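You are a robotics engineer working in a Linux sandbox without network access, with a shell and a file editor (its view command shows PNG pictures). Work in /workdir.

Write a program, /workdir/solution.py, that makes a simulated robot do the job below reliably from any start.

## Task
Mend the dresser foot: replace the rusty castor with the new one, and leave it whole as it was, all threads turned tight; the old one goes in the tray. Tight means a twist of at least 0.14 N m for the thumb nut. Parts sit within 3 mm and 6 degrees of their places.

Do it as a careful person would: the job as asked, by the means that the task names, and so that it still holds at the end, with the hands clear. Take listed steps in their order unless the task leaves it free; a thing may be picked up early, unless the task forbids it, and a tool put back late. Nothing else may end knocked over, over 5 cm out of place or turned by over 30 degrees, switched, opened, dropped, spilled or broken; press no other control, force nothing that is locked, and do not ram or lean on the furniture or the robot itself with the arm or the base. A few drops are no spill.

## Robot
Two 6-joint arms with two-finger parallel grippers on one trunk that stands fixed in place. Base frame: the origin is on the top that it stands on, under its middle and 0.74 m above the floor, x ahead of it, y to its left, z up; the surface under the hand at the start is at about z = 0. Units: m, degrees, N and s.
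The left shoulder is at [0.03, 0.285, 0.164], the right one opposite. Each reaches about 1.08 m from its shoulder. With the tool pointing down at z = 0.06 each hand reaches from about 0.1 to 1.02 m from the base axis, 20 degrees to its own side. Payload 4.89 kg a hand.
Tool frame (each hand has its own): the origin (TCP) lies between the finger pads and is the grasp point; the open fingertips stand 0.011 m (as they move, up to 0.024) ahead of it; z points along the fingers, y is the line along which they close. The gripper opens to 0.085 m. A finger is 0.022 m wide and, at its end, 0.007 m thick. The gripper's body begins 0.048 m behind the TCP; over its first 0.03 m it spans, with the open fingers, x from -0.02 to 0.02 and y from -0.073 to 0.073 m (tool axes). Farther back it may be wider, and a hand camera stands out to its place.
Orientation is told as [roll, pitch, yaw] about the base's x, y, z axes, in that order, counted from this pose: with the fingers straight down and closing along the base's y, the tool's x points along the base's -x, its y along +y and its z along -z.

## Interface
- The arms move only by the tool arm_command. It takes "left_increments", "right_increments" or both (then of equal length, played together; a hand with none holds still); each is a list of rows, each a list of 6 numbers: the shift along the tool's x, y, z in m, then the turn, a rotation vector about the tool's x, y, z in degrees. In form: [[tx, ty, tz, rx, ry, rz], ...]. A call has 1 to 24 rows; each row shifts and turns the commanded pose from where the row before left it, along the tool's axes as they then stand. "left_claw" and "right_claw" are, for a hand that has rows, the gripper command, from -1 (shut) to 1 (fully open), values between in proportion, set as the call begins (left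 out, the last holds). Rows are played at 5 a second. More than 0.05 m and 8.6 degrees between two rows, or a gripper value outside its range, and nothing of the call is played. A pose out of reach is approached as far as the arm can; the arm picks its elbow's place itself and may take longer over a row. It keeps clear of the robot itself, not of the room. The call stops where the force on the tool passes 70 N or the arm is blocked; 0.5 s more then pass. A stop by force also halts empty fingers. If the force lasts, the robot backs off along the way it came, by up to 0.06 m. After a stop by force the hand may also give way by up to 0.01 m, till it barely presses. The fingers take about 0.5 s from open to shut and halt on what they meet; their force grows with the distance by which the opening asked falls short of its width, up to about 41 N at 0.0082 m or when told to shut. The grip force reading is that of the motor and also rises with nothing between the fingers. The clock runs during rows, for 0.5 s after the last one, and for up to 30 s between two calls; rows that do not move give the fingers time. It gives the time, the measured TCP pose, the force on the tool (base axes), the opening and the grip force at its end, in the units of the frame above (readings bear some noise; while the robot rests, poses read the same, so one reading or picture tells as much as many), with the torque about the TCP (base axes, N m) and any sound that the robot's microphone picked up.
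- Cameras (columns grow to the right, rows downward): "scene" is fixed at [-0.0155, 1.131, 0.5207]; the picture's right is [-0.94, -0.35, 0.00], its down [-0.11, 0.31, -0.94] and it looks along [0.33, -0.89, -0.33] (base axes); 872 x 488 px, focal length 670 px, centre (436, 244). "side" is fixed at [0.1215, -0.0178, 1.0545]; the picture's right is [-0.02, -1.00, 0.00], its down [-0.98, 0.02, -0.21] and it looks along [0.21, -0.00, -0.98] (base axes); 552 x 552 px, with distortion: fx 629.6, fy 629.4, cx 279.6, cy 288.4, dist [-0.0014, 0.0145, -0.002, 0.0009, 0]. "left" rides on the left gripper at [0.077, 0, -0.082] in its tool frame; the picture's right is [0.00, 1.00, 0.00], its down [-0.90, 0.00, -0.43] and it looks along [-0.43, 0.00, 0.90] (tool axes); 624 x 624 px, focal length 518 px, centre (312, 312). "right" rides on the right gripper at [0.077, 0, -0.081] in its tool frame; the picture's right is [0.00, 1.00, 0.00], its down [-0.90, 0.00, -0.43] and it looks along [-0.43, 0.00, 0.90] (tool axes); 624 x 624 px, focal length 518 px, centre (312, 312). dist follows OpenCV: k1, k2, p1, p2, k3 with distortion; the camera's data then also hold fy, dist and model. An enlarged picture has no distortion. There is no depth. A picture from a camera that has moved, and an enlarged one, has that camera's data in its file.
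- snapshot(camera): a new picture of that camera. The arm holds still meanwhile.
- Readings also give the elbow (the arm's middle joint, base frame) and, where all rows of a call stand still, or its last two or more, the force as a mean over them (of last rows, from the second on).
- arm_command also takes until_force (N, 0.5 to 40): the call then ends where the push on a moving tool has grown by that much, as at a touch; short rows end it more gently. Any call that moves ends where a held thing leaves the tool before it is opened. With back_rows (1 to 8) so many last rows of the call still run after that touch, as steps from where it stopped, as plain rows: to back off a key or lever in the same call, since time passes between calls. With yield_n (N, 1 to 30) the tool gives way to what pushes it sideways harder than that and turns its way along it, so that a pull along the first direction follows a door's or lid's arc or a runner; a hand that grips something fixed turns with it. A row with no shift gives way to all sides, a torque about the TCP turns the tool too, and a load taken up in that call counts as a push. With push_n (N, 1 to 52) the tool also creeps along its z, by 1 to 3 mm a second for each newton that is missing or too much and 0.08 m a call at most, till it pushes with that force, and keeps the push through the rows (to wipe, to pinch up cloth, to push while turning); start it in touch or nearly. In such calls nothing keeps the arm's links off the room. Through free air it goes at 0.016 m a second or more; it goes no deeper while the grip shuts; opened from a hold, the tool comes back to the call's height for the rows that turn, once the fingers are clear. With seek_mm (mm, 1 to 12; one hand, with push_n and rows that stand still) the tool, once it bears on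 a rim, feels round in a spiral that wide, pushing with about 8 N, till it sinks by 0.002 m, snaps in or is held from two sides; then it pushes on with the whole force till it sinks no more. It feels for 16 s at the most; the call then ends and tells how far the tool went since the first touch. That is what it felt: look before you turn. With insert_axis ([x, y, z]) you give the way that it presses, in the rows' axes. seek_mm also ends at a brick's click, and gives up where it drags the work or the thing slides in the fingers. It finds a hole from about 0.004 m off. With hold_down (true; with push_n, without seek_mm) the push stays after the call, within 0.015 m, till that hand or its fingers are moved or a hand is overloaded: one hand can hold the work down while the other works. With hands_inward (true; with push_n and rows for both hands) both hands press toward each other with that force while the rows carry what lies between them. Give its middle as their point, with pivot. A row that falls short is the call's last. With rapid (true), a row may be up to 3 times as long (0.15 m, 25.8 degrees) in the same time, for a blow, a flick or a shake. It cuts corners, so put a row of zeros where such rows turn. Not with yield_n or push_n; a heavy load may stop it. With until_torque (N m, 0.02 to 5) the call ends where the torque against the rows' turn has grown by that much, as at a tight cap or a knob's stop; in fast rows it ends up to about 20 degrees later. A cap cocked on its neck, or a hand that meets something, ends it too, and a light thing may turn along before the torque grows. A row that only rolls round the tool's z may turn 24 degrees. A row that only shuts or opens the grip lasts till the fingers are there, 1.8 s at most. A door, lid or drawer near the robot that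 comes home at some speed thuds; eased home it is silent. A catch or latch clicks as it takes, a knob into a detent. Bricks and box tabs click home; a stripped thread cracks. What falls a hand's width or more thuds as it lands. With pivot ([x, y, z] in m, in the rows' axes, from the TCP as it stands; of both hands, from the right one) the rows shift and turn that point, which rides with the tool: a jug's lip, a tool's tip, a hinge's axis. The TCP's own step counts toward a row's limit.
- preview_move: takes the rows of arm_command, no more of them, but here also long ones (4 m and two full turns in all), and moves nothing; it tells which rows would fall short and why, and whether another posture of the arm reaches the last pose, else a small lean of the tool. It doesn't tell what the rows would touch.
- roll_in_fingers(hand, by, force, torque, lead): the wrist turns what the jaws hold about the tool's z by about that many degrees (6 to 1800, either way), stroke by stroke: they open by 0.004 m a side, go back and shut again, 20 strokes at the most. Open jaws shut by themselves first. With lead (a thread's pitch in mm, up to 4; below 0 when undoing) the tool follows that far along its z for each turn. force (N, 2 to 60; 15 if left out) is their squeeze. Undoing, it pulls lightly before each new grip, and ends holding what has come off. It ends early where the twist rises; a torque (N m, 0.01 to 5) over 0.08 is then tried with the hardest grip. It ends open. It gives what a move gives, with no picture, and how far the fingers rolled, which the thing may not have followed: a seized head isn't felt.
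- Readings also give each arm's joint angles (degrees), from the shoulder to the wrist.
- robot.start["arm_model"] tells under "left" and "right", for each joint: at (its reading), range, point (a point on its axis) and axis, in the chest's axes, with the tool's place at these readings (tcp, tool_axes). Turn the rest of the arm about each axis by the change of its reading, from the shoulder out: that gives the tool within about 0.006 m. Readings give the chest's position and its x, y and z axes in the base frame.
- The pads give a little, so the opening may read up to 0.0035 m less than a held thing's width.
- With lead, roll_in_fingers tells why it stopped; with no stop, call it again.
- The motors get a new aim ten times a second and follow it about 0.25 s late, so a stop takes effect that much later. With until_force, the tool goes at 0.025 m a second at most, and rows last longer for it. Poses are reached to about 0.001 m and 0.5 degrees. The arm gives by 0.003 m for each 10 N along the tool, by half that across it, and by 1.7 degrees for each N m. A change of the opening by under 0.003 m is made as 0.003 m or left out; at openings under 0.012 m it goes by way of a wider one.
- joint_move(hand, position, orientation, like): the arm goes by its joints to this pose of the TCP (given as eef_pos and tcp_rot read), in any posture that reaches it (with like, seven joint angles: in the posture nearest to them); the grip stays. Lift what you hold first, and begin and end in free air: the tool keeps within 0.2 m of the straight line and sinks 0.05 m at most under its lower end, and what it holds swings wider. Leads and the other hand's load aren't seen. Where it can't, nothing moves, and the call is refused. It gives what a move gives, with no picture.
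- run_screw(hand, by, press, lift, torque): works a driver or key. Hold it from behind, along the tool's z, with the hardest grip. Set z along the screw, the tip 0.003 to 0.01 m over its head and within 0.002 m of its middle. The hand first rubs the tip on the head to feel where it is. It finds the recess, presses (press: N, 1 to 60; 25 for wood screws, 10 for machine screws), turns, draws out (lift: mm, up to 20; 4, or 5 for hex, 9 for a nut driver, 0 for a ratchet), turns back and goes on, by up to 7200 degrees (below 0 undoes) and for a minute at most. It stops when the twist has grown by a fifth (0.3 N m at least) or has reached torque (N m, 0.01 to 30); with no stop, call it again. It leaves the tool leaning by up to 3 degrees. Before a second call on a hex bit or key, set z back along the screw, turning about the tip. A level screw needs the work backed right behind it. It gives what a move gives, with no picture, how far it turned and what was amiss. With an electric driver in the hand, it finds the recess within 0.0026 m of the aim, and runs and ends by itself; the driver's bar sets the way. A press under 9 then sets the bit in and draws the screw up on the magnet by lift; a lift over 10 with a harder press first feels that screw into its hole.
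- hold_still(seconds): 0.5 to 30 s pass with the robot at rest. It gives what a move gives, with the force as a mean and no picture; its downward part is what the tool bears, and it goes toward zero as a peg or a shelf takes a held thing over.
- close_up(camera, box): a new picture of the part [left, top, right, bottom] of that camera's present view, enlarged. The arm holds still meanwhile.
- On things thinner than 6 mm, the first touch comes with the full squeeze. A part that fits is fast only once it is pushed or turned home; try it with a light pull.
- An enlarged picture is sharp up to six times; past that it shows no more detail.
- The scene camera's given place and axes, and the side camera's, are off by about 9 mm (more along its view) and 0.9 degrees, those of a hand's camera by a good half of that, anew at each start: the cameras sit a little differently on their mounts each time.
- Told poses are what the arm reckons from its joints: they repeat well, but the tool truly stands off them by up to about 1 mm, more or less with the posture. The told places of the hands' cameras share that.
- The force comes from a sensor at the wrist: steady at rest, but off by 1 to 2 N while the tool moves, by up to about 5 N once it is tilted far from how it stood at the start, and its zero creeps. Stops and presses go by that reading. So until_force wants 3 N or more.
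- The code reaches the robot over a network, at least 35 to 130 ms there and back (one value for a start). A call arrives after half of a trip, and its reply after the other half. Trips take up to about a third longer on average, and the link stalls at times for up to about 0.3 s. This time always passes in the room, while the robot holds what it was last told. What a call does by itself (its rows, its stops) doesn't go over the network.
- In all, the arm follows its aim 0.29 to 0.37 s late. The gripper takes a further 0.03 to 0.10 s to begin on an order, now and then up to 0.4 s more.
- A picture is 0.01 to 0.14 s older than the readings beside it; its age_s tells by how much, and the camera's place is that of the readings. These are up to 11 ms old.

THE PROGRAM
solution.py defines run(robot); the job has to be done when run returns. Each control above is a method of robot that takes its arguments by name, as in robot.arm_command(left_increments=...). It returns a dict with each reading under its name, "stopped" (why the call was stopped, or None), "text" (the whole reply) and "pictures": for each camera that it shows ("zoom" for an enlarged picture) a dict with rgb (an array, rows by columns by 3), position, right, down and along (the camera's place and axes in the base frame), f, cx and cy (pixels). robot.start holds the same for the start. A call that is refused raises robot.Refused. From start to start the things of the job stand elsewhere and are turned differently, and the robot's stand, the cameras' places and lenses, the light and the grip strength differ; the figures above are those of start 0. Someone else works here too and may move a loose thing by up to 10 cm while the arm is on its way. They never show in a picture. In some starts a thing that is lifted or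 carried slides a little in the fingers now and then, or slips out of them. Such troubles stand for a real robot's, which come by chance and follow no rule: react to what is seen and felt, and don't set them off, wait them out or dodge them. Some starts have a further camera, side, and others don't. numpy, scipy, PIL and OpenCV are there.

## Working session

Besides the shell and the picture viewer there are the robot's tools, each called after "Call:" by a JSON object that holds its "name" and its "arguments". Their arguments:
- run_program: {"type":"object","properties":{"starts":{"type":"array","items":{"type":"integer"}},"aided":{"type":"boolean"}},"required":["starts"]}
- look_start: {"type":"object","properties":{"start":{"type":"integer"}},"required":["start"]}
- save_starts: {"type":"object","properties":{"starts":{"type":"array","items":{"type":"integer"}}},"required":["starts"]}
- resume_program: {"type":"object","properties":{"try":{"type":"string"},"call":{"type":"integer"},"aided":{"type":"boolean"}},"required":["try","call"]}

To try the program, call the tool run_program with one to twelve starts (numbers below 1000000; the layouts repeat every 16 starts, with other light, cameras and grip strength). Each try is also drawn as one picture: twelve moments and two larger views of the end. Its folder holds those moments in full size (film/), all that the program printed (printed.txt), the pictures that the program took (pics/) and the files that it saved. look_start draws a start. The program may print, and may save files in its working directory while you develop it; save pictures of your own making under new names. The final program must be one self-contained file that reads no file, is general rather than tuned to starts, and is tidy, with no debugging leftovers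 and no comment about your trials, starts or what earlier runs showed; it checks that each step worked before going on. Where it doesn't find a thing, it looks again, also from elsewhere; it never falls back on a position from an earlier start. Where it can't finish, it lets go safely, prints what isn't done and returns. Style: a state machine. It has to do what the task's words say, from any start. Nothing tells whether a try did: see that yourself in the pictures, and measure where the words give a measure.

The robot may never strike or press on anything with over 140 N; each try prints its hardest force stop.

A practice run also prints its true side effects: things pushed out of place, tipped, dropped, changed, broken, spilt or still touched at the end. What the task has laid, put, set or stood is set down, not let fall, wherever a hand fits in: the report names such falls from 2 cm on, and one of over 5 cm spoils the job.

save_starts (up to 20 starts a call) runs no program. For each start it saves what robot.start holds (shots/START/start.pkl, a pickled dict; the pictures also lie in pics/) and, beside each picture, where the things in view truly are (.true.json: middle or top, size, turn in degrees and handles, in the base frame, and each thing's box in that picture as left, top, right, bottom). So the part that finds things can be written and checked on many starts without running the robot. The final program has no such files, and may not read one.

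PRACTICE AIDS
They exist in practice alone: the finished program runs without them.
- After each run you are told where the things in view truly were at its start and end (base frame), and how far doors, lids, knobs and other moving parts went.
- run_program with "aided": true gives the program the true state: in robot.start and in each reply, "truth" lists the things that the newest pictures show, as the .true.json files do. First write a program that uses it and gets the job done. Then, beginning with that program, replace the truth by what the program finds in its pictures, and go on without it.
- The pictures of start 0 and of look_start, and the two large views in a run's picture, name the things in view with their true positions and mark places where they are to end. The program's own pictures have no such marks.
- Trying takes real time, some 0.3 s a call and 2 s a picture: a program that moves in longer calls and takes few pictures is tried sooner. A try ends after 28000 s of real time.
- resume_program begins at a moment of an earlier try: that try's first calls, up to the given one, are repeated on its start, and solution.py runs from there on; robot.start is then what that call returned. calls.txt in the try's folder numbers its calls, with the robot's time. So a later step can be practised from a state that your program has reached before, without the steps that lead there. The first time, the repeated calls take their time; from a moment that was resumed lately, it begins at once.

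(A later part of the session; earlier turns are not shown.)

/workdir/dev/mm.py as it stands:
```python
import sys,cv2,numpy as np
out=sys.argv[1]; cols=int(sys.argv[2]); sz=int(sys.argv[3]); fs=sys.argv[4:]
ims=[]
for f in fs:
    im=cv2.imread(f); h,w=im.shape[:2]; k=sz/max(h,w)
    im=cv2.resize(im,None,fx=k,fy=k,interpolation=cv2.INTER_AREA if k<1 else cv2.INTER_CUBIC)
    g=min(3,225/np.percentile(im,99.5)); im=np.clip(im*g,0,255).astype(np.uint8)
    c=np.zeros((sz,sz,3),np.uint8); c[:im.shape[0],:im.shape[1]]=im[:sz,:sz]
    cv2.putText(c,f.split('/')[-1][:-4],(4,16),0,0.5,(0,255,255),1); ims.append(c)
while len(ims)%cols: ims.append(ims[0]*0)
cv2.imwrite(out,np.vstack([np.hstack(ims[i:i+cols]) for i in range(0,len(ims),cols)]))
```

```bash
cd /workdir; D=$(ls -d runs/* | tail -1); cut -c1-200 $D/printed.txt | sed 's/ J \[.*\]//' ; python3 dev/mm.py dev/a.png 3 520 $(ls $D/pics/*.png | tail -n +5)
```

```text
go t 2.4 [0.3321, -0.0682, 0.2494] [-0.2, -0.1, 0.1] F [0.4, -0.5, 0.4] T [0.08, 0.03, 0.0] gap 0.0852 0.1 None
go t 4.9 [0.3324, -0.0677, 0.1301] [-0.1, 0.1, -70.0] F [-0.2, -0.2, -0.1] T [0.03, -0.06, 0.01] gap 0.0327 0.0 None
zero rows
cmd t 5.8 [0.3325, -0.0677, 0.1303] [-0.1, 0.1, -70.0] F [0.0, -0.3, 0.6] T [0.05, -0.03, 0.01] gap 0.0327 0.0 None
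cmd t 6.7 [0.3325, -0.0677, 0.1303] [-0.1, 0.1, -69.9] F [0.2, 0.1, 0.2] T [0.0, 0.01, 0.01] gap 0.0327 0.0 None
cmd t 7.6 [0.3325, -0.0677, 0.1303] [-0.1, 0.1, -69.9] F [0.3, 0.1, 0.4] T [0.0, 0.02, 0.01] gap 0.0327 0.1 None
small rows
cmd t 8.6 [0.3325, -0.0677, 0.1303] [-0.1, 0.1, -69.9] F [0.2, -0.1, 0.4] T [0.02, 0.0, 0.01] gap 0.0327 0.0 None
cmd t 9.5 [0.3325, -0.0677, 0.1303] [-0.1, 0.1, -69.9] F [0.0, 0.1, 0.2] T [-0.01, -0.02, 0.0] gap 0.0327 0.0 None
cmd t 10.4 [0.3318, -0.0665, 0.1305] [-0.1, 0.1, -69.9] F [0.1, -0.3, 0.0] T [0.06, -0.01, 0.0] gap 0.0327 0.0 None
cmd t 11.3 [0.3318, -0.0665, 0.1306] [-0.1, 0.1, -70.0] F [0.3, -0.4, -0.1] T [0.06, 0.02, 0.0] gap 0.0327 0.0 None
cmd t 12.2 [0.3318, -0.0665, 0.1306] [-0.1, 0.1, -70.0] F [0.0, -0.1, 0.1] T [0.03, -0.03, 0.0] gap 0.0327 0.1 None
cmd t 13.2 [0.3318, -0.0665, 0.1306] [-0.1, 0.1, -69.9] F [0.0, -0.3, 0.1] T [0.06, -0.02, 0.0] gap 0.0327 0.1 None
cmd t 14.1 [0.333, -0.0661, 0.1303] [-0.1, 0.1, -70.0] F [0.1, -0.1, 0.3] T [0.03, 0.0, 0.0] gap 0.0327 0.1 None
cmd t 15.0 [0.333, -0.0661, 0.1303] [-0.1, 0.1, -70.0] F [0.2, -0.3, 0.6] T [0.04, 0.01, -0.01] gap 0.0327 0.1 None
cmd t 15.9 [0.333, -0.0661, 0.1303] [-0.1, 0.1, -70.0] F [0.3, -0.3, 0.0] T [0.05, 0.02, -0.01] gap 0.0327 0.1 None
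cmd t 16.9 [0.333, -0.0661, 0.1303] [-0.1, 0.1, -70.0] F [0.1, -0.3, 0.2] T [0.05, -0.01, -0.01] gap 0.0327 0.1 None
cmd t 17.8 [0.333, -0.0661, 0.1303] [-0.6, 0.1, -70.0] F [-0.4, -0.2, 0.1] T [0.04, -0.08, 0.0] gap 0.0327 0.0 None
go t 18.7 [0.3322, -0.0679, 0.1301] [-0.1, 0.1, -70.0] F [-0.2, -0.1, 0.1] T [0.02, -0.03, -0.02] gap 0.0327 0.1 None
go t 19.6 [0.3322, -0.0679, 0.13] [-0.1, 0.1, -70.0] F [-0.2, -0.2, 0.2] T [0.04, -0.04, -0.02] gap 0.0327 0.0 None
go t 20.6 [0.3312, -0.0681, 0.1301] [-0.1, 0.1, -70.0] F [0.0, 0.0, 0.0] T [0.0, 0.01, -0.02] gap 0.0327 0.0 None
go t 21.5 [0.332, -0.0678, 0.13] [0.3, -0.4, -70.0] F [-0.5, 0.0, 0.0] T [-0.02, -0.08, 0.0] gap 0.0327 0.0 None
go t 24.1 [0.3319, -0.0681, 0.0829] [0.3, 0.1, -70.0] F [-0.2, 0.1, 0.4] T [-0.01, -0.03, 0.01] gap 0.0327 0.0 None
go t 25.0 [0.3318, -0.0681, 0.0828] [-0.2, 0.1, -70.0] F [-0.1, -0.1, 0.4] T [0.03, 0.0, 0.02] gap 0.0327 0.0 None
go t 25.9 [0.3319, -0.0681, 0.0829] [-0.2, 0.1, -70.0] F [-0.1, -0.1, 0.2] T [0.03, 0.0, 0.02] gap 0.0327 0.1 None
go t 27.4 [0.4492, 0.17, 0.2498] [0.0, -0.1, 0.0] F [-0.1, -0.2, -0.3] T [0.04, -0.01, 0.01] gap 0.0852 0.1 None
go t 30.6 [0.3605, 0.17, 0.2012] [-0.1, -0.1, 90.0] F [0.2, -1.1, 0.3] T [0.17, 0.04, 0.02] gap 0.0852 0.0 None
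go t 33.9 [0.3594, 0.16, 0.1399] [-40.3, 0.0, 0.2] F [1.2, 0.1, -0.7] T [-0.09, 0.13, -0.1] gap 0.0852 0.0 None
cmd t 35.4 [0.3317, -0.0682, 0.0829] [-0.3, 0.1, -70.0] F [-2.7, -1.3, 1.3] T [0.03, 0.05, 0.01] gap 0.0249 18.8 None
time: 35.4
right joints allow a turn about the tool's z of: [70.0, -280.0]
cmd t 36.5 [0.3315, -0.0679, 0.0828] [-0.2, 0.1, -64.5] F [-3.8, -0.8, 1.0] T [-0.02, 0.07, -0.07] gap 0.0249 19.0 None
cmd t 37.6 [0.3316, -0.0677, 0.0826] [-0.1, 0.1, -58.1] F [-4.2, -1.6, 1.6] T [0.02, 0.05, -0.03] gap 0.0243 17.2 None
cmd t 39.4 [0.3318, -0.0681, 0.0826] [-0.2, 0.2, -52.2] F [-3.3, -1.7, 1.2] T [-0.06, 0.05, 0.05] gap 0.024 18.9 None
cmd t 40.5 [0.3318, -0.0682, 0.0825] [-0.1, 0.1, -46.4] F [-3.9, -1.9, 1.0] T [0.01, 0.07, -0.09] gap 0.0231 16.1 None
[{'name': 'thumb nut', 'centre': [0.392, 0.008, 0.06], 'size': [0.025, 0.025, 0.015], 'yaw': -68.0, 'tilt': 0, 'foot_top_z': [0.052, 0.067]}, {'name': 'thumb nut', 'centre': [0.296, 0.022, 0.06], 'siz
cmd t 42.1 [0.3318, -0.0682, 0.0825] [-0.1, 0.1, -46.4] F [-0.2, -0.4, 0.4] T [0.05, -0.02, 0.01] gap 0.0324 0.0 None
cmd t 43.5 [0.3324, -0.068, 0.0829] [0.0, 0.1, -106.0] F [-0.3, -0.2, 0.1] T [0.04, -0.04, 0.0] gap 0.0324 0.1 None
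cmd t 44.8 [0.3322, -0.0679, 0.0828] [-0.1, 0.1, -106.0] F [-0.2, -0.2, 0.2] T [0.01, -0.03, 0.01] gap 0.0249 19.1 None
cmd t 47.1 [0.3315, -0.0682, 0.0831] [-0.2, 0.2, -25.9] F [-3.0, -1.3, 2.0] T [-0.03, 0.1, -0.03] gap 0.0231 17.6 None
cmd t 48.2 [0.3325, -0.068, 0.0831] [-0.2, 0.2, -26.3] F [0.2, -0.2, 0.2] T [0.01, 0.0, -0.01] gap 0.0324 0.1 None
cmd t 49.7 [0.3326, -0.0679, 0.083] [-0.1, 0.1, -106.2] F [0.0, 0.0, 0.5] T [-0.01, -0.02, -0.02] gap 0.0324 0.1 None
cmd t 51.0 [0.3325, -0.0679, 0.0831] [-0.1, 0.1, -106.2] F [-0.5, -0.4, 0.2] T [0.03, -0.07, -0.01] gap 0.0243 18.5 None
cmd t 52.6 [0.3317, -0.0681, 0.0834] [-0.4, 0.3, -26.2] F [-3.2, -1.5, 1.3] T [-0.02, 0.02, -0.02] gap 0.0243 18.9 None
cmd t 53.7 [0.3325, -0.0678, 0.0833] [0.0, 0.0, -26.1] F [0.2, 0.0, 0.3] T [-0.01, -0.01, -0.02] gap 0.0336 0.2 None
cmd t 55.2 [0.3325, -0.0678, 0.0832] [0.1, -0.1, -106.1] F [-1.0, -0.3, -0.2] T [0.04, -0.16, -0.01] gap 0.0336 0.0 None
cmd t 56.3 [0.3322, -0.0678, 0.0837] [0.0, -0.1, -106.1] F [-0.5, -0.8, 0.2] T [0.08, -0.04, -0.01] gap 0.0249 18.8 None
cmd t 57.9 [0.3313, -0.0683, 0.0842] [-0.2, 0.1, -25.9] F [-3.4, -2.3, 1.0] T [0.13, -0.03, -0.04] gap 0.0249 19.1 None
cmd t 59.0 [0.3324, -0.0678, 0.0841] [-0.2, 0.1, -26.0] F [-0.2, 0.0, 0.1] T [-0.02, -0.04, -0.02] gap 0.0333 0.0 None
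cmd t 60.5 [0.3324, -0.0678, 0.084] [-0.1, 0.0, -106.0] F [0.1, -0.4, 0.2] T [0.05, 0.01, -0.03] gap 0.0333 0.1 None
[{'name': 'thumb nut', 'centre': [0.392, 0.008, 0.06], 'size': [0.025, 0.025, 0.015], 'yaw': -68.0, 'tilt': 0, 'foot_top_z': [0.052, 0.067]}, {'name': 'thumb nut', 'centre': [0.296, 0.022, 0.06], 'siz
real 40.45352125167847
```

View /workdir/dev/a.png

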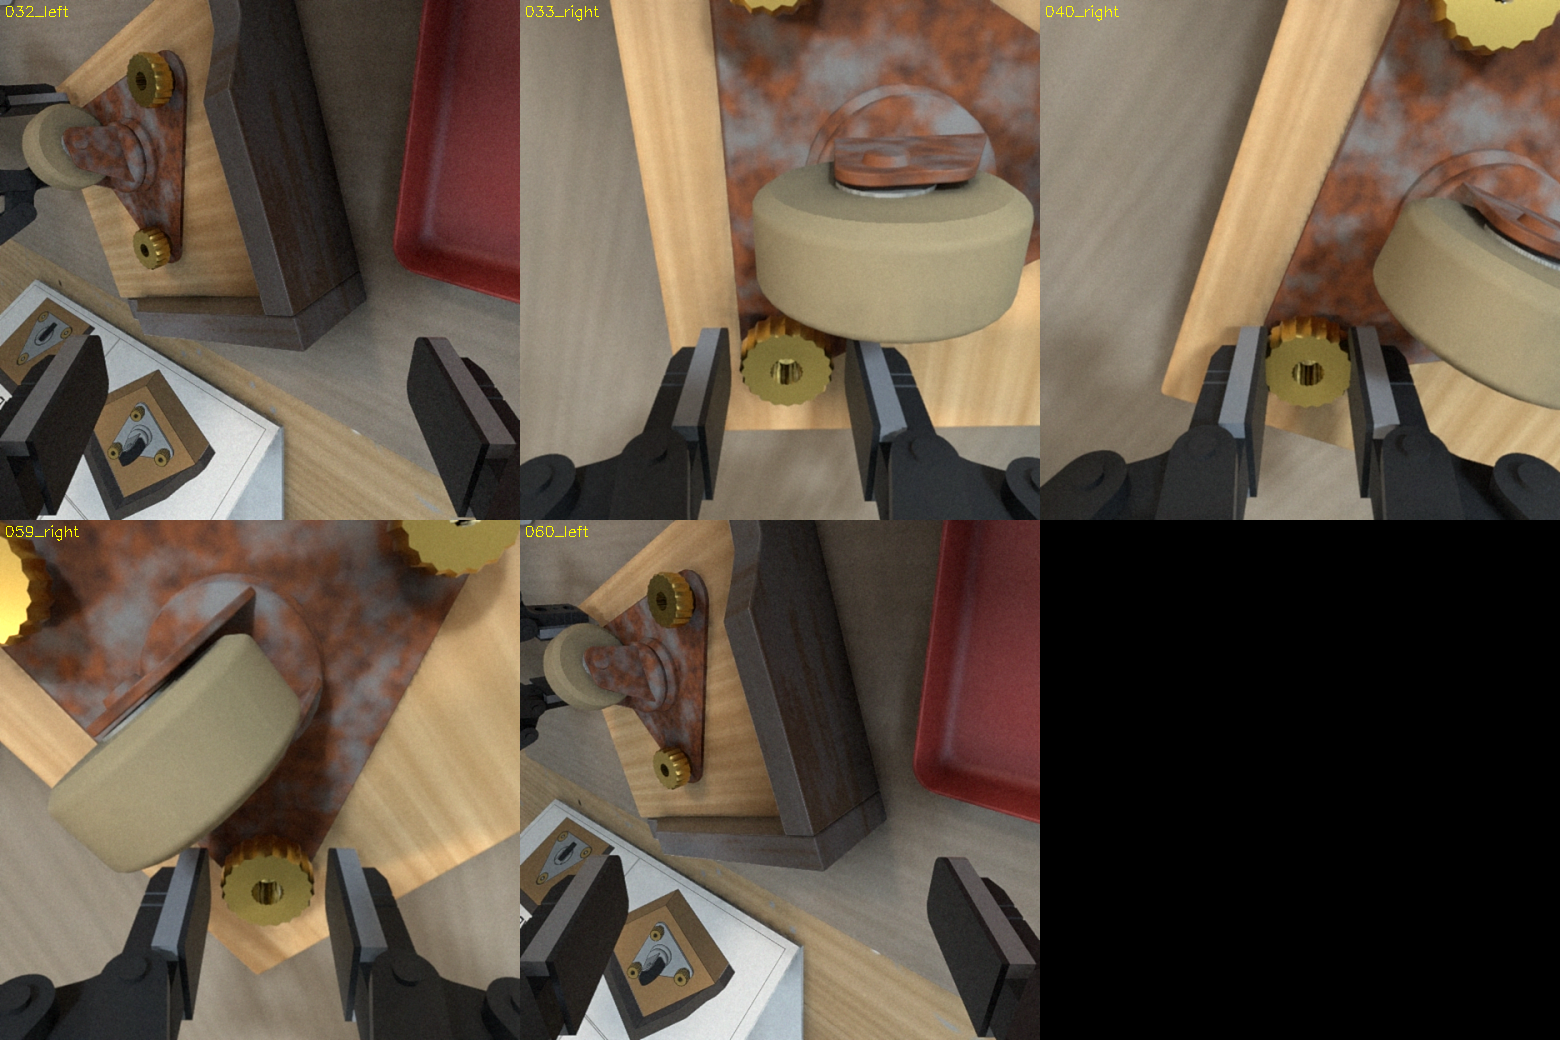

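```bash
cd /workdir; cat > dev/lib.py <<'E'
import numpy as np, cv2, pickle, time
from scipy.spatial.transform import Rotation as Rot
R0=np.diag([-1.,1.,-1.])
def rmat(rpy): return Rot.from_euler('xyz',rpy,degrees=True).as_matrix()@R0
def att(yaw,tilt=0): return rmat([0,tilt,yaw])
def claw(g): return float(np.clip(g/0.0852*2-1,-1,1))
def short(r): return ' | '.join(l for l in r['text'].split('\n') if not l.startswith(('left_','right_','chest','time','right joints')))
CAM=np.array([0.077,0,-0.0815]); ALONG=np.array([-0.432,0,0.902])
def rows_between(p0,Rs,p,R,step=0.045,ang=8.3):
    rv=Rot.from_matrix(Rs.T@R).as_rotvec()
    n=int(max(1,np.ceil(np.linalg.norm(p-p0)/step),np.ceil(np.degrees(np.linalg.norm(rv))/ang)))
    out=[];Rc=Rs
    for i in range(n):
        out.append(list(map(float,Rc.T@(p-p0)/n))+list(map(float,np.degrees(rv)/n)))
        Rc=Rc@Rot.from_rotvec(rv/n).as_matrix()
    return out
class H:
    def __init__(s,robot,side):
        s.r=robot; s.side=side; s.last=robot.start; s.sync()
    def sync(s): s.cp,s.cR=s.p,s.R
    @property
    def p(s): return np.array(s.last[s.side+'_eef_pos'])
    @property
    def R(s): return rmat(s.last[s.side+'_tcp_rot'])
    @property
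    def F(s): return np.array(s.last[s.side+'_ft_force'])
    @property
    def gap(s): return s.last[s.side+'_finger_gap']
    def show(s,tag=''):
        d=s.last;k=s.side
        print(tag,d.get('time'),d[k+'_eef_pos'],d[k+'_tcp_rot'],'e',np.round((s.p-s.cp)*1e3,1),'F',d[k+'_ft_force'],d.get(k+'_mean force',''),'T',d[k+'_torque'],'gap',d[k+'_finger_gap'],d[k+'_gripper_force'],'j6',d[k+'_joint angles'][-1],short(d))
    def go(s,p,R,step=0.045,ang=8.3,gap=None,**kw):
        rows=rows_between(s.cp,s.cR,np.array(p,float),R,step,ang)
        for i in range(0,len(rows),24): s.cmd(rows[i:i+24],gap,**kw)
        return s.last
    def cmd(s,rows,gap=None,**kw):
        a={s.side+'_increments':[list(map(float,r)) for r in rows]}
        if gap is not None:a[s.side+'_claw']=claw(gap)
        s.last=s.r.arm_command(**a,**kw)
        for r in rows:
            s.cp=s.cp+s.cR@np.array(r[:3]); s.cR=s.cR@Rot.from_rotvec(r[3:],degrees=True).as_matrix()
        s.show('cmd')
        if s.last['stopped'] or np.linalg.norm(s.p-s.cp)>0.004: s.sync()
        return s.last
    def look(s,target,dist,yaw,tilt):
        R=att(yaw,tilt); s.go(np.array(target)-R@(CAM+dist*ALONG),R)
        return s.r.snapshot(camera=s.side)
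def find(d,name): return [t for t in d['truth'] if t['name']==name]
E
cat dev/lib.py > solution.py; cat >> solution.py <<'E'
def run(robot):
    t0=time.time()
    h=H(robot,'right'); l=H(robot,'left')
    l.go([l.p[0],l.p[1],0.42],att(0)); l.go([0.45,0.50,0.45],att(0))
    h.go([h.p[0],h.p[1],0.36],att(0))
    r=h.look([0.28,-0.24,0.01],0.42,0,25.6)
    nc=find(r,'new castor')[0]; a=np.radians(nc['yaw'])
    ey=np.array([-np.sin(a),np.cos(a),0]); n=np.array(nc['centre'])-0.0133*ey
    w=n-0.01*ey; w[2]=0.056
    for dw in (np.zeros(3),np.array([-0.02,-0.03,0])):
      for flip in (0,180):
        yaw=(nc['yaw']+90+flip+180)%360-180
        s=''
        for tilt in (-50,-40,-30,-20,-10,0,10,20,30,40,50):
            if dw.any() and abs(tilt) in (10,50): continue
            R=att(yaw,tilt); g=w+dw
            pts=[(h.cp,h.cR),(np.array([0.36,-0.2,0.25]),att(yaw/2)),(np.array([0.36,-0.2,0.22]),R),(g+[0,0,0.06],R),(g,R)]
            rows=[]
            for A,B in zip(pts,pts[1:]): rows+=rows_between(*A,*B,step=0.1,ang=45)
            t=robot.preview_move(right_increments=rows)['text']
            s+=f' {tilt}:'+('no' if 'fall short' in t else 'OK')
            if tilt==0: t0txt=t
        print('FEAS',np.round(g,3),yaw,s)
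    print(t0txt)
    h.look([n[0],n[1],0.012],0.28,0,25.6)
    robot.close_up(camera='right',box=[156,156,468,468])
    h.look([0.30,-0.2,0.01],0.42,0,25.6)
    r=h.look([0.35,0.0,0.01],0.42,0,25.6)
    c=np.mean([t['centre'] for t in find(r,'thumb nut')],0); c[2]=0.067
    h.look([0.33,0.22,0.01],0.42,0,25.6)
    h.look(c,0.30,0,25.6)
    for yaw,d in ((100,0.21),(10,0.19),(-50,0.21),(-110,0.19)):
        h.look(c,d,yaw,0)
    print('real',time.time()-t0)
E
```

```text
(no output)
```

Call:
{"name": "run_program", "arguments": {"starts": [1,2,3,4,5,6,7,8,9,10,11,12], "aided": true}}

```text
start 1: the program ran to its end; ended at 30 s after 60 calls; force stops 0; side effects: none; picture: runs/005_start1/film.png
truly, at the start (base frame, m): dresser foot middle [0.355, -0.047, 0.04], turned -83.0 degrees; new castor middle [0.266, -0.349, 0.014], turned 94.0 degrees; thumb nut middle [0.388, -0.052, 0.06], turned -83.0 degrees; thumb nut middle [0.299, -0.014, 0.06], turned -83.0 degrees; thumb nut middle [0.311, -0.11, 0.06], turned -83.0 degrees; rusty castor middle [0.347, -0.057, 0.054], turned -83.0 degrees; scrap tray top [0.259, 0.209, 0.013], turned -86.0 degrees; dresser foot leaflet middle [0.656, -0.059, 0.133], turned -87.0 degrees; rusty castor wheel middle [0.323, -0.06, 0.09], turned to -0.0 degrees (shut 0.0, open 360.0); rusty castor fork middle [0.332, -0.059, 0.067], turned to 0.0 degrees (shut 0.0, open 360.0); new castor wheel middle [0.29, -0.347, 0.05], turned to -0.0 degrees (shut 0.0, open 360.0); new castor fork middle [0.281, -0.348, 0.027], turned to -0.0 degrees (shut 0.0, open 360.0); castor work board middle [0.332, -0.031, 0.005], turned -86.0 degrees; tray middle [0.259, 0.209, 0.023], turned -86.0 degrees
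truly, at the end (base frame, m): dresser foot middle [0.355, -0.047, 0.04], turned -83.0 degrees; new castor middle [0.266, -0.349, 0.014], turned 94.0 degrees; thumb nut middle [0.388, -0.052, 0.06], turned -83.0 degrees; thumb nut middle [0.299, -0.014, 0.06], turned -83.0 degrees; thumb nut middle [0.311, -0.11, 0.06], turned -83.0 degrees; rusty castor middle [0.347, -0.057, 0.054], turned -83.0 degrees; scrap tray top [0.259, 0.209, 0.013], turned -86.0 degrees; rusty castor wheel middle [0.323, -0.06, 0.09], turned to -0.0 degrees (shut 0.0, open 360.0); rusty castor fork middle [0.332, -0.059, 0.067], turned to 0.0 degrees (shut 0.0, open 360.0); castor work board middle [0.332, -0.031, 0.005], turned -86.0 degrees; tray middle [0.259, 0.209, 0.023], turned -86.0 degrees; new castor wheel middle [0.29, -0.347, 0.05], turned to -0.0 degrees (shut 0.0, open 360.0); dresser foot leaflet middle [0.656, -0.059, 0.133], turned -87.0 degrees; new castor fork middle [0.281, -0.348, 0.027], turned to -0.0 degrees (shut 0.0, open 360.0)
truly, parts that move: rusty castor wheel turns from 0 (shut) to 360 (open) degrees: -0 at the start, -0 to -0 on the way, -0 at the end; rusty castor fork turns from 0 (shut) to 360 (open) degrees: 0 at the start, 0 to 0 on the way, 0 at the end; new castor wheel turns from 0 (shut) to 360 (open) degrees: -0 at the start, -0 to -0 on the way, -0 at the end; new castor fork turns from 0 (shut) to 360 (open) degrees: -0 at the start, -0 to -0 on the way, -0 at the end
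, -0.1, -0.3]  T [0.02, 0.02, -0.02] gap 0.0853 0.0 j6 25.4 left joints allow a turn about the tool's z of: [200.0, -150.0]
cmd 3.9 [0.4497, 0.4998, 0.4497] [-0.2, -0.1, 0.0] e [-0.3 -0.2 -0.3] F [-0.3, 0.0, -0.3]  T [0.01, -0.04, -0.01] gap 0.0853 0.1 j6 -31.4 left joints allow a turn about the tool's z of: [140.0, -200.0]
cmd 5.0 [0.5628, -0.3008, 0.3598] [0.0, 0.1, -0.1] e [-0.3  0.  -0.2] F [-0.5, -0.4, -1.0]  T [0.06, -0.08, -0.02] gap 0.0853 0.1 j6 -1.6 
cmd 6.9 [0.314, -0.2411, 0.3237] [0.2, 25.5, 0.1] e [-0.3 -1.1  0.4] F [-1.0, -1.2, -2.2]  T [0.22, -0.02, -0.1] gap 0.0853 0.1 j6 6.2 
FEAS [ 0.289 -0.347  0.056] -176.0  -50:no -40:no -30:no -20:no -10:no 0:no 10:no 20:no 30:no 40:no 50:no
FEAS [ 0.289 -0.347  0.056] 4.0  -50:no -40:no -30:no -20:no -10:no 0:OK 10:OK 20:OK 30:OK 40:OK 50:OK
FEAS [ 0.269 -0.377  0.056] -176.0  -40:no -30:no -20:no 0:no 20:no 30:no 40:no
FEAS [ 0.269 -0.377  0.056] 4.0  -40:no -30:no -20:no 0:no 20:OK 30:OK 40:OK
right hand would fall short: row 6 (row 6: the arm would meet the robot's body; short by 0.008 m and 0.0 degrees; no clear posture reaches the last pose from here; it does with the tool turned by [-11.0, 10.0, 0.0] degrees about the base axes)
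cmd 10.6 [0.3129, -0.3487, 0.1853] [0.1, 25.8, 0.0] e [-0.6 -0.6  0. ] F [-0.5, -1.1, -1.6]  T [0.19, 0.0, -0.07] gap 0.0853 0.0 j6 -9.3 
cmd 12.4 [0.3336, -0.2002, 0.3229] [-0.3, 25.5, -0.1] e [-0.7 -0.2 -0.4] F [-1.3, -0.7, -1.6]  T [0.15, -0.13, -0.07] gap 0.0853 0.1 j6 11.4 
cmd 14.2 [0.3831, -0.0002, 0.3234] [-0.3, 25.6, -0.1] e [-1.2 -0.2  0.1] F [-1.4, -0.7, -1.0]  T [0.15, -0.19, -0.07] gap 0.0853 0.0 j6 29.2 
cmd 16.0 [0.3631, 0.2194, 0.3229] [-0.4, 25.5, -0.1] e [-1.2 -0.6 -0.4] F [-0.9, -0.8, -1.6]  T [0.15, -0.09, -0.07] gap 0.0853 0.1 j6 44.5 
cmd 18.2 [0.3656, -0.0594, 0.2605] [0.1, 25.6, -0.1] e [-1.3 -0.7  0.2] F [-1.1, 0.1, -1.7]  T [0.03, -0.08, -0.03] gap 0.0853 0.1 j6 24.8 
cmd 21.6 [0.3342, -0.0728, 0.1747] [0.0, -0.1, 100.1] e [-0.8 -0.6 -0.2] F [-0.7, 0.1, 0.1]  T [-0.01, -0.11, 0.02] gap 0.0853 0.1 j6 -66.1 
cmd 24.7 [0.3268, -0.0597, 0.157] [-0.3, 0.1, 10.1] e [-0.9 -0.2  0.1] F [-0.5, -0.2, -0.6]  T [0.03, -0.07, 0.01] gap 0.0853 0.0 j6 26.1 
cmd 27.1 [0.3224, -0.0492, 0.1757] [0.1, 0.0, -50.1] e [-1.4 -1.   0.8] F [-0.1, 0.0, -0.6]  T [0.01, -0.02, -0.01] gap 0.0853 0.0 j6 87.6 
cmd 29.4 [0.3332, -0.0546, 0.1568] [0.0, -0.1, -109.9] e [-1.2 -0.7 -0.1] F [-0.2, 0.3, -0.3]  T [-0.03, -0.03, 0.0] gap 0.0853 0.0 j6 146.1 
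real 33.248042583465576

start 2: the program ran to its end; ended at 29 s after 60 calls; force stops 0; side effects: none; picture: runs/005_start2/film.png
truly, at the start (base frame, m): dresser foot middle [0.341, -0.002, 0.04], turned -88.0 degrees; new castor middle [0.196, -0.285, 0.014], turned 107.0 degrees; thumb nut middle [0.373, -0.009, 0.06], turned -88.0 degrees; thumb nut middle [0.288, 0.036, 0.06], turned -88.0 degrees; thumb nut middle [0.291, -0.061, 0.06], turned -88.0 degrees; rusty castor middle [0.331, -0.011, 0.054], turned -88.0 degrees; scrap tray top [0.286, 0.234, 0.013], turned -91.0 degrees; dresser foot leaflet middle [0.628, 0.033, 0.133], turned -90.0 degrees; rusty castor wheel middle [0.307, -0.012, 0.09], turned to -0.0 degrees (shut 0.0, open 360.0); rusty castor fork middle [0.316, -0.012, 0.067], turned to 0.0 degrees (shut 0.0, open 360.0); new castor wheel middle [0.219, -0.278, 0.05], turned to -0.0 degrees (shut 0.0, open 360.0); castor work board middle [0.339, -0.012, 0.005], turned -91.0 degrees; new castor fork middle [0.21, -0.281, 0.027], turned to 0.0 degrees (shut 0.0, open 360.0); tray middle [0.286, 0.234, 0.023], turned -91.0 degrees
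truly, at the end (base frame, m): dresser foot middle [0.341, -0.002, 0.04], turned -88.0 degrees; new castor middle [0.196, -0.285, 0.014], turned 107.0 degrees; thumb nut middle [0.373, -0.009, 0.06], turned -88.0 degrees; thumb nut middle [0.288, 0.036, 0.06], turned -88.0 degrees; thumb nut middle [0.291, -0.061, 0.06], turned -88.0 degrees; rusty castor middle [0.331, -0.011, 0.054], turned -88.0 degrees; scrap tray top [0.286, 0.234, 0.013], turned -91.0 degrees; rusty castor wheel middle [0.307, -0.012, 0.09], turned to -0.0 degrees (shut 0.0, open 360.0); rusty castor fork middle [0.316, -0.012, 0.067], turned to 0.0 degrees (shut 0.0, open 360.0); castor work board middle [0.339, -0.012, 0.005], turned -91.0 degrees; tray middle [0.286, 0.234, 0.023], turned -91.0 degrees; new castor wheel middle [0.219, -0.278, 0.05], turned to -0.0 degrees (shut 0.0, open 360.0); dresser foot leaflet middle [0.628, 0.033, 0.133], turned -90.0 degrees; new castor fork middle [0.21, -0.281, 0.027], turned to 0.0 degrees (shut 0.0, open 360.0)
truly, parts that move: rusty castor wheel turns from 0 (shut) to 360 (open) degrees: -0 at the start, -0 to -0 on the way, -0 at the end; rusty castor fork turns from 0 (shut) to 360 (open) degrees: 0 at the start, 0 to 0 on the way, 0 at the end; new castor wheel turns from 0 (shut) to 360 (open) degrees: -0 at the start, -0 to -0 on the way, -0 at the end; new castor fork turns from 0 (shut) to 360 (open) degrees: 0 at the start, 0 to 0 on the way, 0 at the end
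, 0.0] e [-0.2  0.1 -0.5] F [0.7, 0.1, 0.2]  T [0.02, 0.11, -0.02] gap 0.0853 0.0 j6 10.5 left joints allow a turn about the tool's z of: [180.0, -160.0]
cmd 3.2 [0.4501, 0.5005, 0.4497] [-0.2, -0.2, 0.0] e [ 0.1  0.5 -0.3] F [0.0, 0.0, 0.4]  T [0.0, 0.01, -0.01] gap 0.0853 0.1 j6 -31.5 left joints allow a turn about the tool's z of: [140.0, -200.0]
cmd 4.3 [0.5139, -0.2242, 0.3603] [0.0, 0.1, 0.0] e [-0.2  0.3  0.3] F [-0.4, -0.5, -0.1]  T [0.06, -0.05, -0.02] gap 0.0853 0.1 j6 7.6 
cmd 6.0 [0.3147, -0.2402, 0.3236] [0.0, 25.3, 0.0] e [ 0.4 -0.2  0.3] F [0.3, -0.1, -0.8]  T [0.02, 0.06, -0.03] gap 0.0853 0.0 j6 6.5 
FEAS [ 0.218 -0.278  0.056] -163.0  -50:no -40:no -30:no -20:no -10:no 0:no 10:no 20:no 30:no 40:no 50:no
FEAS [ 0.218 -0.278  0.056] 17.0  -50:no -40:no -30:no -20:no -10:no 0:no 10:OK 20:OK 30:OK 40:OK 50:OK
FEAS [ 0.198 -0.308  0.056] -163.0  -40:no -30:no -20:no 0:no 20:no 30:no 40:no
FEAS [ 0.198 -0.308  0.056] 17.0  -40:no -30:no -20:no 0:no 20:OK 30:OK 40:OK
right hand would fall short: row 5, 6 (row 5: the arm would meet the robot's body; short by 0.029 m and 0.0 degrees; no clear posture reaches the last pose from here; it does with the tool turned by [-29.0, -9.0, 0.0] degrees about the base axes)
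cmd 9.1 [0.2427, -0.2813, 0.185] [0.1, 25.5, 0.0] e [-0.3 -0.2 -0.3] F [0.4, -0.6, -0.2]  T [0.05, 0.04, -0.07] gap 0.0853 0.1 j6 0.8 
cmd 10.9 [0.3338, -0.1999, 0.323] [-0.2, 25.3, 0.0] e [-0.5  0.1 -0.3] F [0.5, -0.1, -0.2]  T [-0.02, 0.04, -0.03] gap 0.0853 0.1 j6 11.3 
cmd 12.6 [0.3838, 0.0003, 0.3236] [-0.3, 25.4, 0.0] e [-0.5  0.3  0.3] F [0.5, 0.2, -1.0]  T [-0.04, 0.1, -0.02] gap 0.0853 0.1 j6 29.1 
cmd 15.2 [0.3648, 0.2198, 0.3238] [-0.1, 25.4, 0.0] e [ 0.5 -0.2  0.5] F [0.4, -0.4, -0.6]  T [0.03, 0.05, -0.05] gap 0.0853 0.2 j6 44.4 
cmd 18.1 [0.3514, -0.0114, 0.2608] [0.0, 25.7, 0.0] e [-0.2 -0.1  0.5] F [0.3, -0.8, -0.6]  T [0.1, 0.05, -0.05] gap 0.0853 0.0 j6 29.7 
cmd 21.4 [0.3196, -0.0249, 0.1754] [0.0, -0.1, 100.2] e [-0.1 -0.1  0.5] F [0.6, -0.9, 0.2]  T [0.11, 0.07, 0.0] gap 0.0853 0.0 j6 -60.0 
cmd 24.4 [0.3124, -0.0123, 0.1578] [0.0, 0.0, 9.8] e [ 0.1 -0.1  0.9] F [0.5, 0.0, 0.5]  T [0.02, 0.07, 0.0] gap 0.0853 0.1 j6 32.2 
cmd 26.7 [0.3082, -0.001, 0.1763] [0.0, -0.2, -50.2] e [-0.3 -0.2  1.4] F [0.2, -0.1, 0.1]  T [0.02, 0.03, -0.02] gap 0.0853 0.1 j6 93.7 
cmd 29.2 [0.3186, -0.0065, 0.1572] [0.2, -0.1, -110.0] e [-0.5  0.1  0.3] F [-0.6, -0.9, 0.0]  T [0.11, -0.08, 0.0] gap 0.0853 0.0 j6 152.2 
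real 31.758665084838867

start 3: the program ran to its end; ended at 32 s after 60 calls; force stops 0; side effects: none; picture: runs/005_start3/film.png
truly, at the start (base frame, m): dresser foot middle [0.375, -0.1, 0.04], turned -81.0 degrees; new castor middle [0.179, -0.302, 0.014], turned 105.0 degrees; thumb nut middle [0.408, -0.105, 0.06], turned -81.0 degrees; thumb nut middle [0.317, -0.069, 0.06], turned -81.0 degrees; thumb nut middle [0.332, -0.165, 0.06], turned -81.0 degrees; rusty castor middle [0.366, -0.111, 0.054], turned -81.0 degrees; scrap tray top [0.267, 0.15, 0.013], turned -88.0 degrees; dresser foot leaflet middle [0.651, -0.081, 0.133], turned -87.0 degrees; rusty castor wheel middle [0.343, -0.114, 0.09], turned to -0.0 degrees (shut 0.0, open 360.0); rusty castor fork middle [0.352, -0.113, 0.067], turned to 0.0 degrees (shut 0.0, open 360.0); castor work board middle [0.332, -0.093, 0.005], turned -88.0 degrees; tray middle [0.267, 0.15, 0.023], turned -88.0 degrees
truly, at the end (base frame, m): dresser foot middle [0.375, -0.1, 0.04], turned -81.0 degrees; new castor middle [0.179, -0.302, 0.014], turned 105.0 degrees; thumb nut middle [0.408, -0.105, 0.06], turned -81.0 degrees; thumb nut middle [0.317, -0.069, 0.06], turned -81.0 degrees; thumb nut middle [0.332, -0.165, 0.06], turned -81.0 degrees; rusty castor middle [0.366, -0.111, 0.054], turned -81.0 degrees; scrap tray top [0.267, 0.15, 0.013], turned -88.0 degrees; rusty castor wheel middle [0.343, -0.114, 0.09], turned to -0.0 degrees (shut 0.0, open 360.0); rusty castor fork middle [0.352, -0.113, 0.067], turned to 0.0 degrees (shut 0.0, open 360.0); castor work board middle [0.332, -0.093, 0.005], turned -88.0 degrees; new castor wheel middle [0.202, -0.296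, 0.05], turned to -0.0 degrees (shut 0.0, open 360.0); new castor fork middle [0.193, -0.298, 0.027], turned to -0.0 degrees (shut 0.0, open 360.0); dresser foot leaflet middle [0.651, -0.081, 0.133], turned -87.0 degrees; tray middle [0.267, 0.15, 0.023], turned -88.0 degrees
truly, parts that move: rusty castor wheel turns from 0 (shut) to 360 (open) degrees: -0 at the start, -0 to -0 on the way, -0 at the end; rusty castor fork turns from 0 (shut) to 360 (open) degrees: 0 at the start, 0 to 0 on the way, 0 at the end; new castor wheel turns from 0 (shut) to 360 (open) degrees: -0 at the start, -0 to -0 on the way, -0 at the end; new castor fork turns from 0 (shut) to 360 (open) degrees: -0 at the start, -0 to -0 on the way, -0 at the end
 0.0] e [-0.4 -0.1 -0.5] F [-0.2, 0.4, -0.4]  T [-0.04, -0.01, -0.02] gap 0.0852 0.1 j6 23.7 left joints allow a turn about the tool's z of: [190.0, -150.0]
cmd 4.5 [0.4496, 0.5002, 0.4488] [-0.3, -0.1, 0.0] e [-0.4  0.2 -1.2] F [0.3, -0.2, -0.1]  T [0.05, 0.05, -0.02] gap 0.0852 0.0 j6 -31.4 left joints allow a turn about the tool's z of: [140.0, -200.0]
cmd 5.5 [0.6052, -0.4612, 0.3599] [0.0, 0.0, 0.0] e [ 0.3  0.  -0.1] F [-0.4, -0.4, -0.2]  T [0.04, -0.05, 0.0] gap 0.0852 0.0 j6 -18.5 
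cmd 8.0 [0.3139, -0.2401, 0.3234] [-0.4, 25.4, 0.1] e [-0.4 -0.1  0.1] F [0.4, -2.0, -0.8]  T [0.29, 0.08, -0.12] gap 0.0852 0.1 j6 6.7 
FEAS [ 0.202 -0.296  0.056] -165.0  -50:no -40:no -30:no -20:no -10:no 0:no 10:no 20:no 30:no 40:no 50:no
FEAS [ 0.202 -0.296  0.056] 15.0  -50:no -40:no -30:no -20:no -10:no 0:no 10:no 20:OK 30:OK 40:OK 50:OK
FEAS [ 0.182 -0.326  0.056] -165.0  -40:no -30:no -20:no 0:no 20:no 30:no 40:no
FEAS [ 0.182 -0.326  0.056] 15.0  -40:no -30:no -20:no 0:no 20:no 30:OK 40:OK
right hand would fall short: row 5, 6 (row 5: the arm would meet the robot's body; short by 0.05 m and 0.0 degrees; no clear posture reaches the last pose from here; it does with the tool turned by [-26.0, 15.0, 0.0] degrees about the base axes)
cmd 12.1 [0.2262, -0.2977, 0.1847] [-0.1, 25.6, 0.1] e [ 0.1  0.9 -0.6] F [-0.1, -2.3, -0.5]  T [0.32, 0.0, -0.14] gap 0.0852 0.1 j6 -2.2 
cmd 14.0 [0.3346, -0.1994, 0.323] [-0.2, 25.6, 0.1] e [ 0.3  0.6 -0.3] F [-0.1, -0.8, -0.8]  T [0.14, 0.0, -0.04] gap 0.0852 0.0 j6 11.3 
cmd 15.8 [0.3843, 0.001, 0.3233] [-0.3, 25.7, 0.1] e [0. 1. 0.] F [0.0, -1.8, -0.7]  T [0.26, 0.01, -0.12] gap 0.0852 0.3 j6 29.0 
cmd 17.8 [0.3636, 0.2207, 0.3225] [-0.1, 25.6, 0.1] e [-0.7  0.7 -0.8] F [0.2, -2.2, -0.5]  T [0.31, 0.02, -0.13] gap 0.0852 0.1 j6 44.3 
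cmd 20.2 [0.3864, -0.1122, 0.2602] [0.2, 25.7, 0.1] e [-0.2  0.8 -0.1] F [-0.2, -1.4, 0.7]  T [0.2, -0.1, -0.08] gap 0.0852 0.0 j6 18.8 
cmd 23.6 [0.3548, -0.1259, 0.1748] [0.2, 0.0, 99.9] e [ 0.1  0.6 -0.1] F [0.1, -0.1, 0.5]  T [0.01, 0.03, 0.01] gap 0.0852 0.0 j6 -73.8 
cmd 26.6 [0.3474, -0.114, 0.157] [0.0, 0.1, 10.0] e [ 0.1 -0.1  0.1] F [0.2, -1.2, -0.1]  T [0.17, 0.03, 0.01] gap 0.0852 0.1 j6 18.2 
cmd 29.0 [0.3438, -0.102, 0.176] [-0.1, -0.1, -50.0] e [0.3 0.5 1.1] F [-0.4, -0.3, -0.2]  T [0.03, -0.07, 0.0] gap 0.0852 0.1 j6 80.1 
cmd 31.4 [0.3542, -0.1079, 0.1574] [0.0, -0.1, -110.1] e [0.1 0.3 0.5] F [-0.4, -0.4, -0.3]  T [0.04, -0.05, 0.02] gap 0.0852 0.0 j6 138.5 
real 35.23113012313843

start 4: the program ran to its end; ended at 29 s after 60 calls; force stops 0; side effects: none; picture: runs/005_start4/film.png
truly, at the start (base frame, m): dresser foot middle [0.405, 0.126, 0.04], turned -80.0 degrees; new castor middle [0.231, -0.137, 0.014], turned -82.0 degrees; thumb nut middle [0.438, 0.122, 0.06], turned -80.0 degrees; thumb nut middle [0.347, 0.155, 0.06], turned -80.0 degrees; thumb nut middle [0.364, 0.06, 0.06], turned -80.0 degrees; rusty castor middle [0.396, 0.115, 0.054], turned -80.0 degrees; scrap tray top [0.269, 0.361, 0.013], turned -85.0 degrees; dresser foot leaflet middle [0.67, 0.083, 0.133], turned -90.0 degrees; rusty castor wheel middle [0.373, 0.111, 0.09], turned to -0.0 degrees (shut 0.0, open 360.0); rusty castor fork middle [0.382, 0.112, 0.067], turned to 0.0 degrees (shut 0.0, open 360.0); castor work board middle [0.345, 0.122, 0.005], turned -85.0 degrees; tray middle [0.269, 0.361, 0.023], turned -85.0 degrees; new castor wheel middle [0.207, -0.141, 0.05], turned to 0.0 degrees (shut 0.0, open 360.0)
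truly, at the end (base frame, m): dresser foot middle [0.405, 0.126, 0.04], turned -80.0 degrees; new castor middle [0.231, -0.137, 0.014], turned -82.0 degrees; thumb nut middle [0.438, 0.122, 0.06], turned -80.0 degrees; thumb nut middle [0.347, 0.155, 0.06], turned -80.0 degrees; thumb nut middle [0.364, 0.06, 0.06], turned -80.0 degrees; rusty castor middle [0.396, 0.115, 0.054], turned -80.0 degrees; scrap tray top [0.269, 0.361, 0.013], turned -85.0 degrees; rusty castor wheel middle [0.373, 0.111, 0.09], turned to -0.0 degrees (shut 0.0, open 360.0); rusty castor fork middle [0.382, 0.112, 0.067], turned to 0.0 degrees (shut 0.0, open 360.0); castor work board middle [0.345, 0.122, 0.005], turned -85.0 degrees; dresser foot leaflet middle [0.67, 0.083, 0.133], turned -90.0 degrees; tray middle [0.269, 0.361, 0.023], turned -85.0 degrees; new castor wheel middle [0.207, -0.141, 0.05], turned to 0.0 degrees (shut 0.0, open 360.0); new castor fork middle [0.216, -0.139, 0.027], turned to -0.0 degrees (shut 0.0, open 360.0)
truly, parts that move: rusty castor wheel turns from 0 (shut) to 360 (open) degrees: -0 at the start, -0 to -0 on the way, -0 at the end; rusty castor fork turns from 0 (shut) to 360 (open) degrees: 0 at the start, 0 to 0 on the way, 0 at the end; new castor wheel turns from 0 (shut) to 360 (open) degrees: 0 at the start, 0 to 0 on the way, 0 at the end; new castor fork turns from 0 (shut) to 360 (open) degrees: -0 at the start, -0 to -0 on the way, -0 at the end
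cmd 1.4 [0.58, 0.4486, 0.4202] [0.0, 0.0, 0.0] e [-0.5  0.1  0.2] F [-0.1, -0.3, -0.3]  T [0.04, 0.01, -0.01] gap 0.0851 0.0 j6 -18.0 left joints allow a turn about the tool's z of: [150.0, -190.0]
cmd 2.9 [0.45, 0.5001, 0.4494] [-0.1, -0.2, 0.1] e [ 0.   0.1 -0.6] F [0.5, -0.4, -0.2]  T [0.07, 0.09, 0.0] gap 0.0851 0.1 j6 -31.3 left joints allow a turn about the tool's z of: [140.0, -200.0]
cmd 3.8 [0.5575, -0.0638, 0.3598] [0.0, 0.0, 0.0] e [-0.1  0.2 -0.2] F [0.6, 0.0, -0.5]  T [0.0, 0.09, 0.0] gap 0.0851 0.0 j6 23.0 
cmd 5.9 [0.3141, -0.2391, 0.3232] [0.0, 25.5, -0.2] e [-0.2  0.9 -0.1] F [0.4, 0.6, 0.0]  T [-0.11, 0.04, 0.03] gap 0.0851 0.1 j6 6.8 
FEAS [ 0.208 -0.14   0.056] 8.0  -50:no -40:no -30:OK -20:OK -10:OK 0:OK 10:OK 20:OK 30:OK 40:OK 50:OK
FEAS [ 0.208 -0.14   0.056] -172.0  -50:no -40:no -30:no -20:no -10:no 0:no 10:no 20:no 30:no 40:no 50:no
FEAS [ 0.188 -0.17   0.056] 8.0  -40:no -30:no -20:no 0:OK 20:OK 30:OK 40:OK
FEAS [ 0.188 -0.17   0.056] -172.0  -40:no -30:no -20:no 0:no 20:no 30:no 40:no
right hand would fall short: row 4, 5, 6, 7, 8 (row 4: joint 6 at its end (1 is at the shoulder); short by 0.004 m and 12.0 degrees; another posture of the arm reaches the last pose)
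cmd 10.3 [0.2516, -0.1383, 0.1848] [-0.4, 25.6, -0.3] e [-0.5  0.6 -0.5] F [0.2, 0.1, 0.1]  T [-0.02, 0.0, -0.01] gap 0.0851 0.0 j6 22.6 
cmd 12.0 [0.3337, -0.2, 0.3225] [-0.1, 25.5, -0.3] e [-0.6  0.  -0.8] F [0.1, 0.3, 0.0]  T [-0.06, 0.0, 0.02] gap 0.0851 0.1 j6 11.4 
cmd 13.8 [0.3842, 0.0005, 0.3224] [-0.4, 25.6, -0.3] e [-0.1  0.5 -0.9] F [-0.1, 0.0, 0.2]  T [0.01, -0.04, -0.02] gap 0.0851 0.0 j6 29.3 
cmd 15.8 [0.3634, 0.2206, 0.3226] [-0.1, 25.6, 0.0] e [-0.9  0.6 -0.7] F [-0.1, 0.1, 0.0]  T [-0.03, -0.03, 0.02] gap 0.0851 0.0 j6 44.4 
cmd 17.4 [0.4171, 0.1123, 0.2598] [0.0, 25.8, 0.0] e [-0.2 -0.  -0.5] F [-0.2, 0.3, -0.1]  T [-0.06, -0.03, 0.01] gap 0.0851 0.0 j6 35.2 
cmd 20.8 [0.3849, 0.0988, 0.1751] [-0.1, -0.1, 100.2] e [-0.5 -0.   0.2] F [0.6, 0.0, 0.0]  T [-0.01, 0.09, 0.02] gap 0.0851 0.1 j6 -54.9 
cmd 23.8 [0.3778, 0.1121, 0.1569] [-0.3, 0.0, 10.2] e [-0.2  0.6  0. ] F [0.6, -0.4, -0.2]  T [0.07, 0.06, 0.03] gap 0.0851 0.1 j6 36.6 
cmd 26.2 [0.3733, 0.1226, 0.1751] [-0.1, -0.3, -50.0] e [-0.9 -0.2  0.2] F [0.1, -0.1, -0.6]  T [0.01, -0.01, 0.0] gap 0.0851 0.0 j6 97.8 
cmd 28.6 [0.3843, 0.1175, 0.1572] [0.2, 0.0, -110.1] e [-0.4  0.4  0.3] F [-0.2, 0.0, 0.2]  T [0.01, -0.03, 0.01] gap 0.0851 0.1 j6 156.8 
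real 34.16094470024109

start 5: the program ran to its end; ended at 31 s after 60 calls; force stops 0; side effects: none; picture: runs/005_start5/film.png
truly, at the start (base frame, m): dresser foot middle [0.35, 0.027, 0.04], turned -86.0 degrees; new castor middle [0.209, -0.25, 0.014], turned 170.0 degrees; thumb nut middle [0.383, 0.02, 0.06], turned -86.0 degrees; thumb nut middle [0.295, 0.063, 0.06], turned -86.0 degrees; thumb nut middle [0.302, -0.034, 0.06], turned -86.0 degrees; rusty castor middle [0.341, 0.018, 0.054], turned -86.0 degrees; scrap tray top [0.28, 0.264, 0.013], turned -90.0 degrees; dresser foot leaflet middle [0.662, 0.003, 0.133], turned -91.0 degrees; rusty castor wheel middle [0.317, 0.016, 0.09], turned to -0.0 degrees (shut 0.0, open 360.0); rusty castor fork middle [0.326, 0.016, 0.067], turned to 0.0 degrees (shut 0.0, open 360.0); tray middle [0.28, 0.264, 0.023], turned -90.0 degrees; castor work board middle [0.334, 0.018, 0.005], turned -90.0 degrees; new castor wheel middle [0.213, -0.226, 0.05], turned to -0.0 degrees (shut 0.0, open 360.0); new castor fork middle [0.212, -0.235, 0.027], turned to 0.0 degrees (shut 0.0, open 360.0)
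truly, at the end (base frame, m): dresser foot middle [0.35, 0.027, 0.04], turned -86.0 degrees; new castor middle [0.209, -0.25, 0.014], turned 170.0 degrees; thumb nut middle [0.383, 0.02, 0.06], turned -86.0 degrees; thumb nut middle [0.295, 0.063, 0.06], turned -86.0 degrees; thumb nut middle [0.302, -0.034, 0.06], turned -86.0 degrees; rusty castor middle [0.341, 0.018, 0.054], turned -86.0 degrees; scrap tray top [0.28, 0.264, 0.013], turned -90.0 degrees; rusty castor wheel middle [0.317, 0.016, 0.09], turned to -0.0 degrees (shut 0.0, open 360.0); rusty castor fork middle [0.326, 0.016, 0.067], turned to 0.0 degrees (shut 0.0, open 360.0); castor work board middle [0.334, 0.018, 0.005], turned -90.0 degrees; tray middle [0.28, 0.264, 0.023], turned -90.0 degrees; new castor wheel middle [0.213, -0.226, 0.05], turned to -0.0 degrees (shut 0.0, open 360.0); new castor fork middle [0.212, -0.235, 0.027], turned to 0.0 degrees (shut 0.0, open 360.0); dresser foot leaflet middle [0.662, 0.003, 0.133], turned -91.0 degrees
truly, parts that move: rusty castor wheel turns from 0 (shut) to 360 (open) degrees: -0 at the start, -0 to -0 on the way, -0 at the end; rusty castor fork turns from 0 (shut) to 360 (open) degrees: 0 at the start, 0 to 0 on the way, 0 at the end; new castor wheel turns from 0 (shut) to 360 (open) degrees: -0 at the start, -0 to -0 on the way, -0 at the end; new castor fork turns from 0 (shut) to 360 (open) degrees: 0 at the start, 0 to 0 on the way, 0 at the end
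0.5  0.1 -0. ] F [0.2, 0.5, -0.1]  T [-0.07, 0.04, -0.01] gap 0.0851 0.0 j6 -0.6 left joints allow a turn about the tool's z of: [170.0, -170.0]
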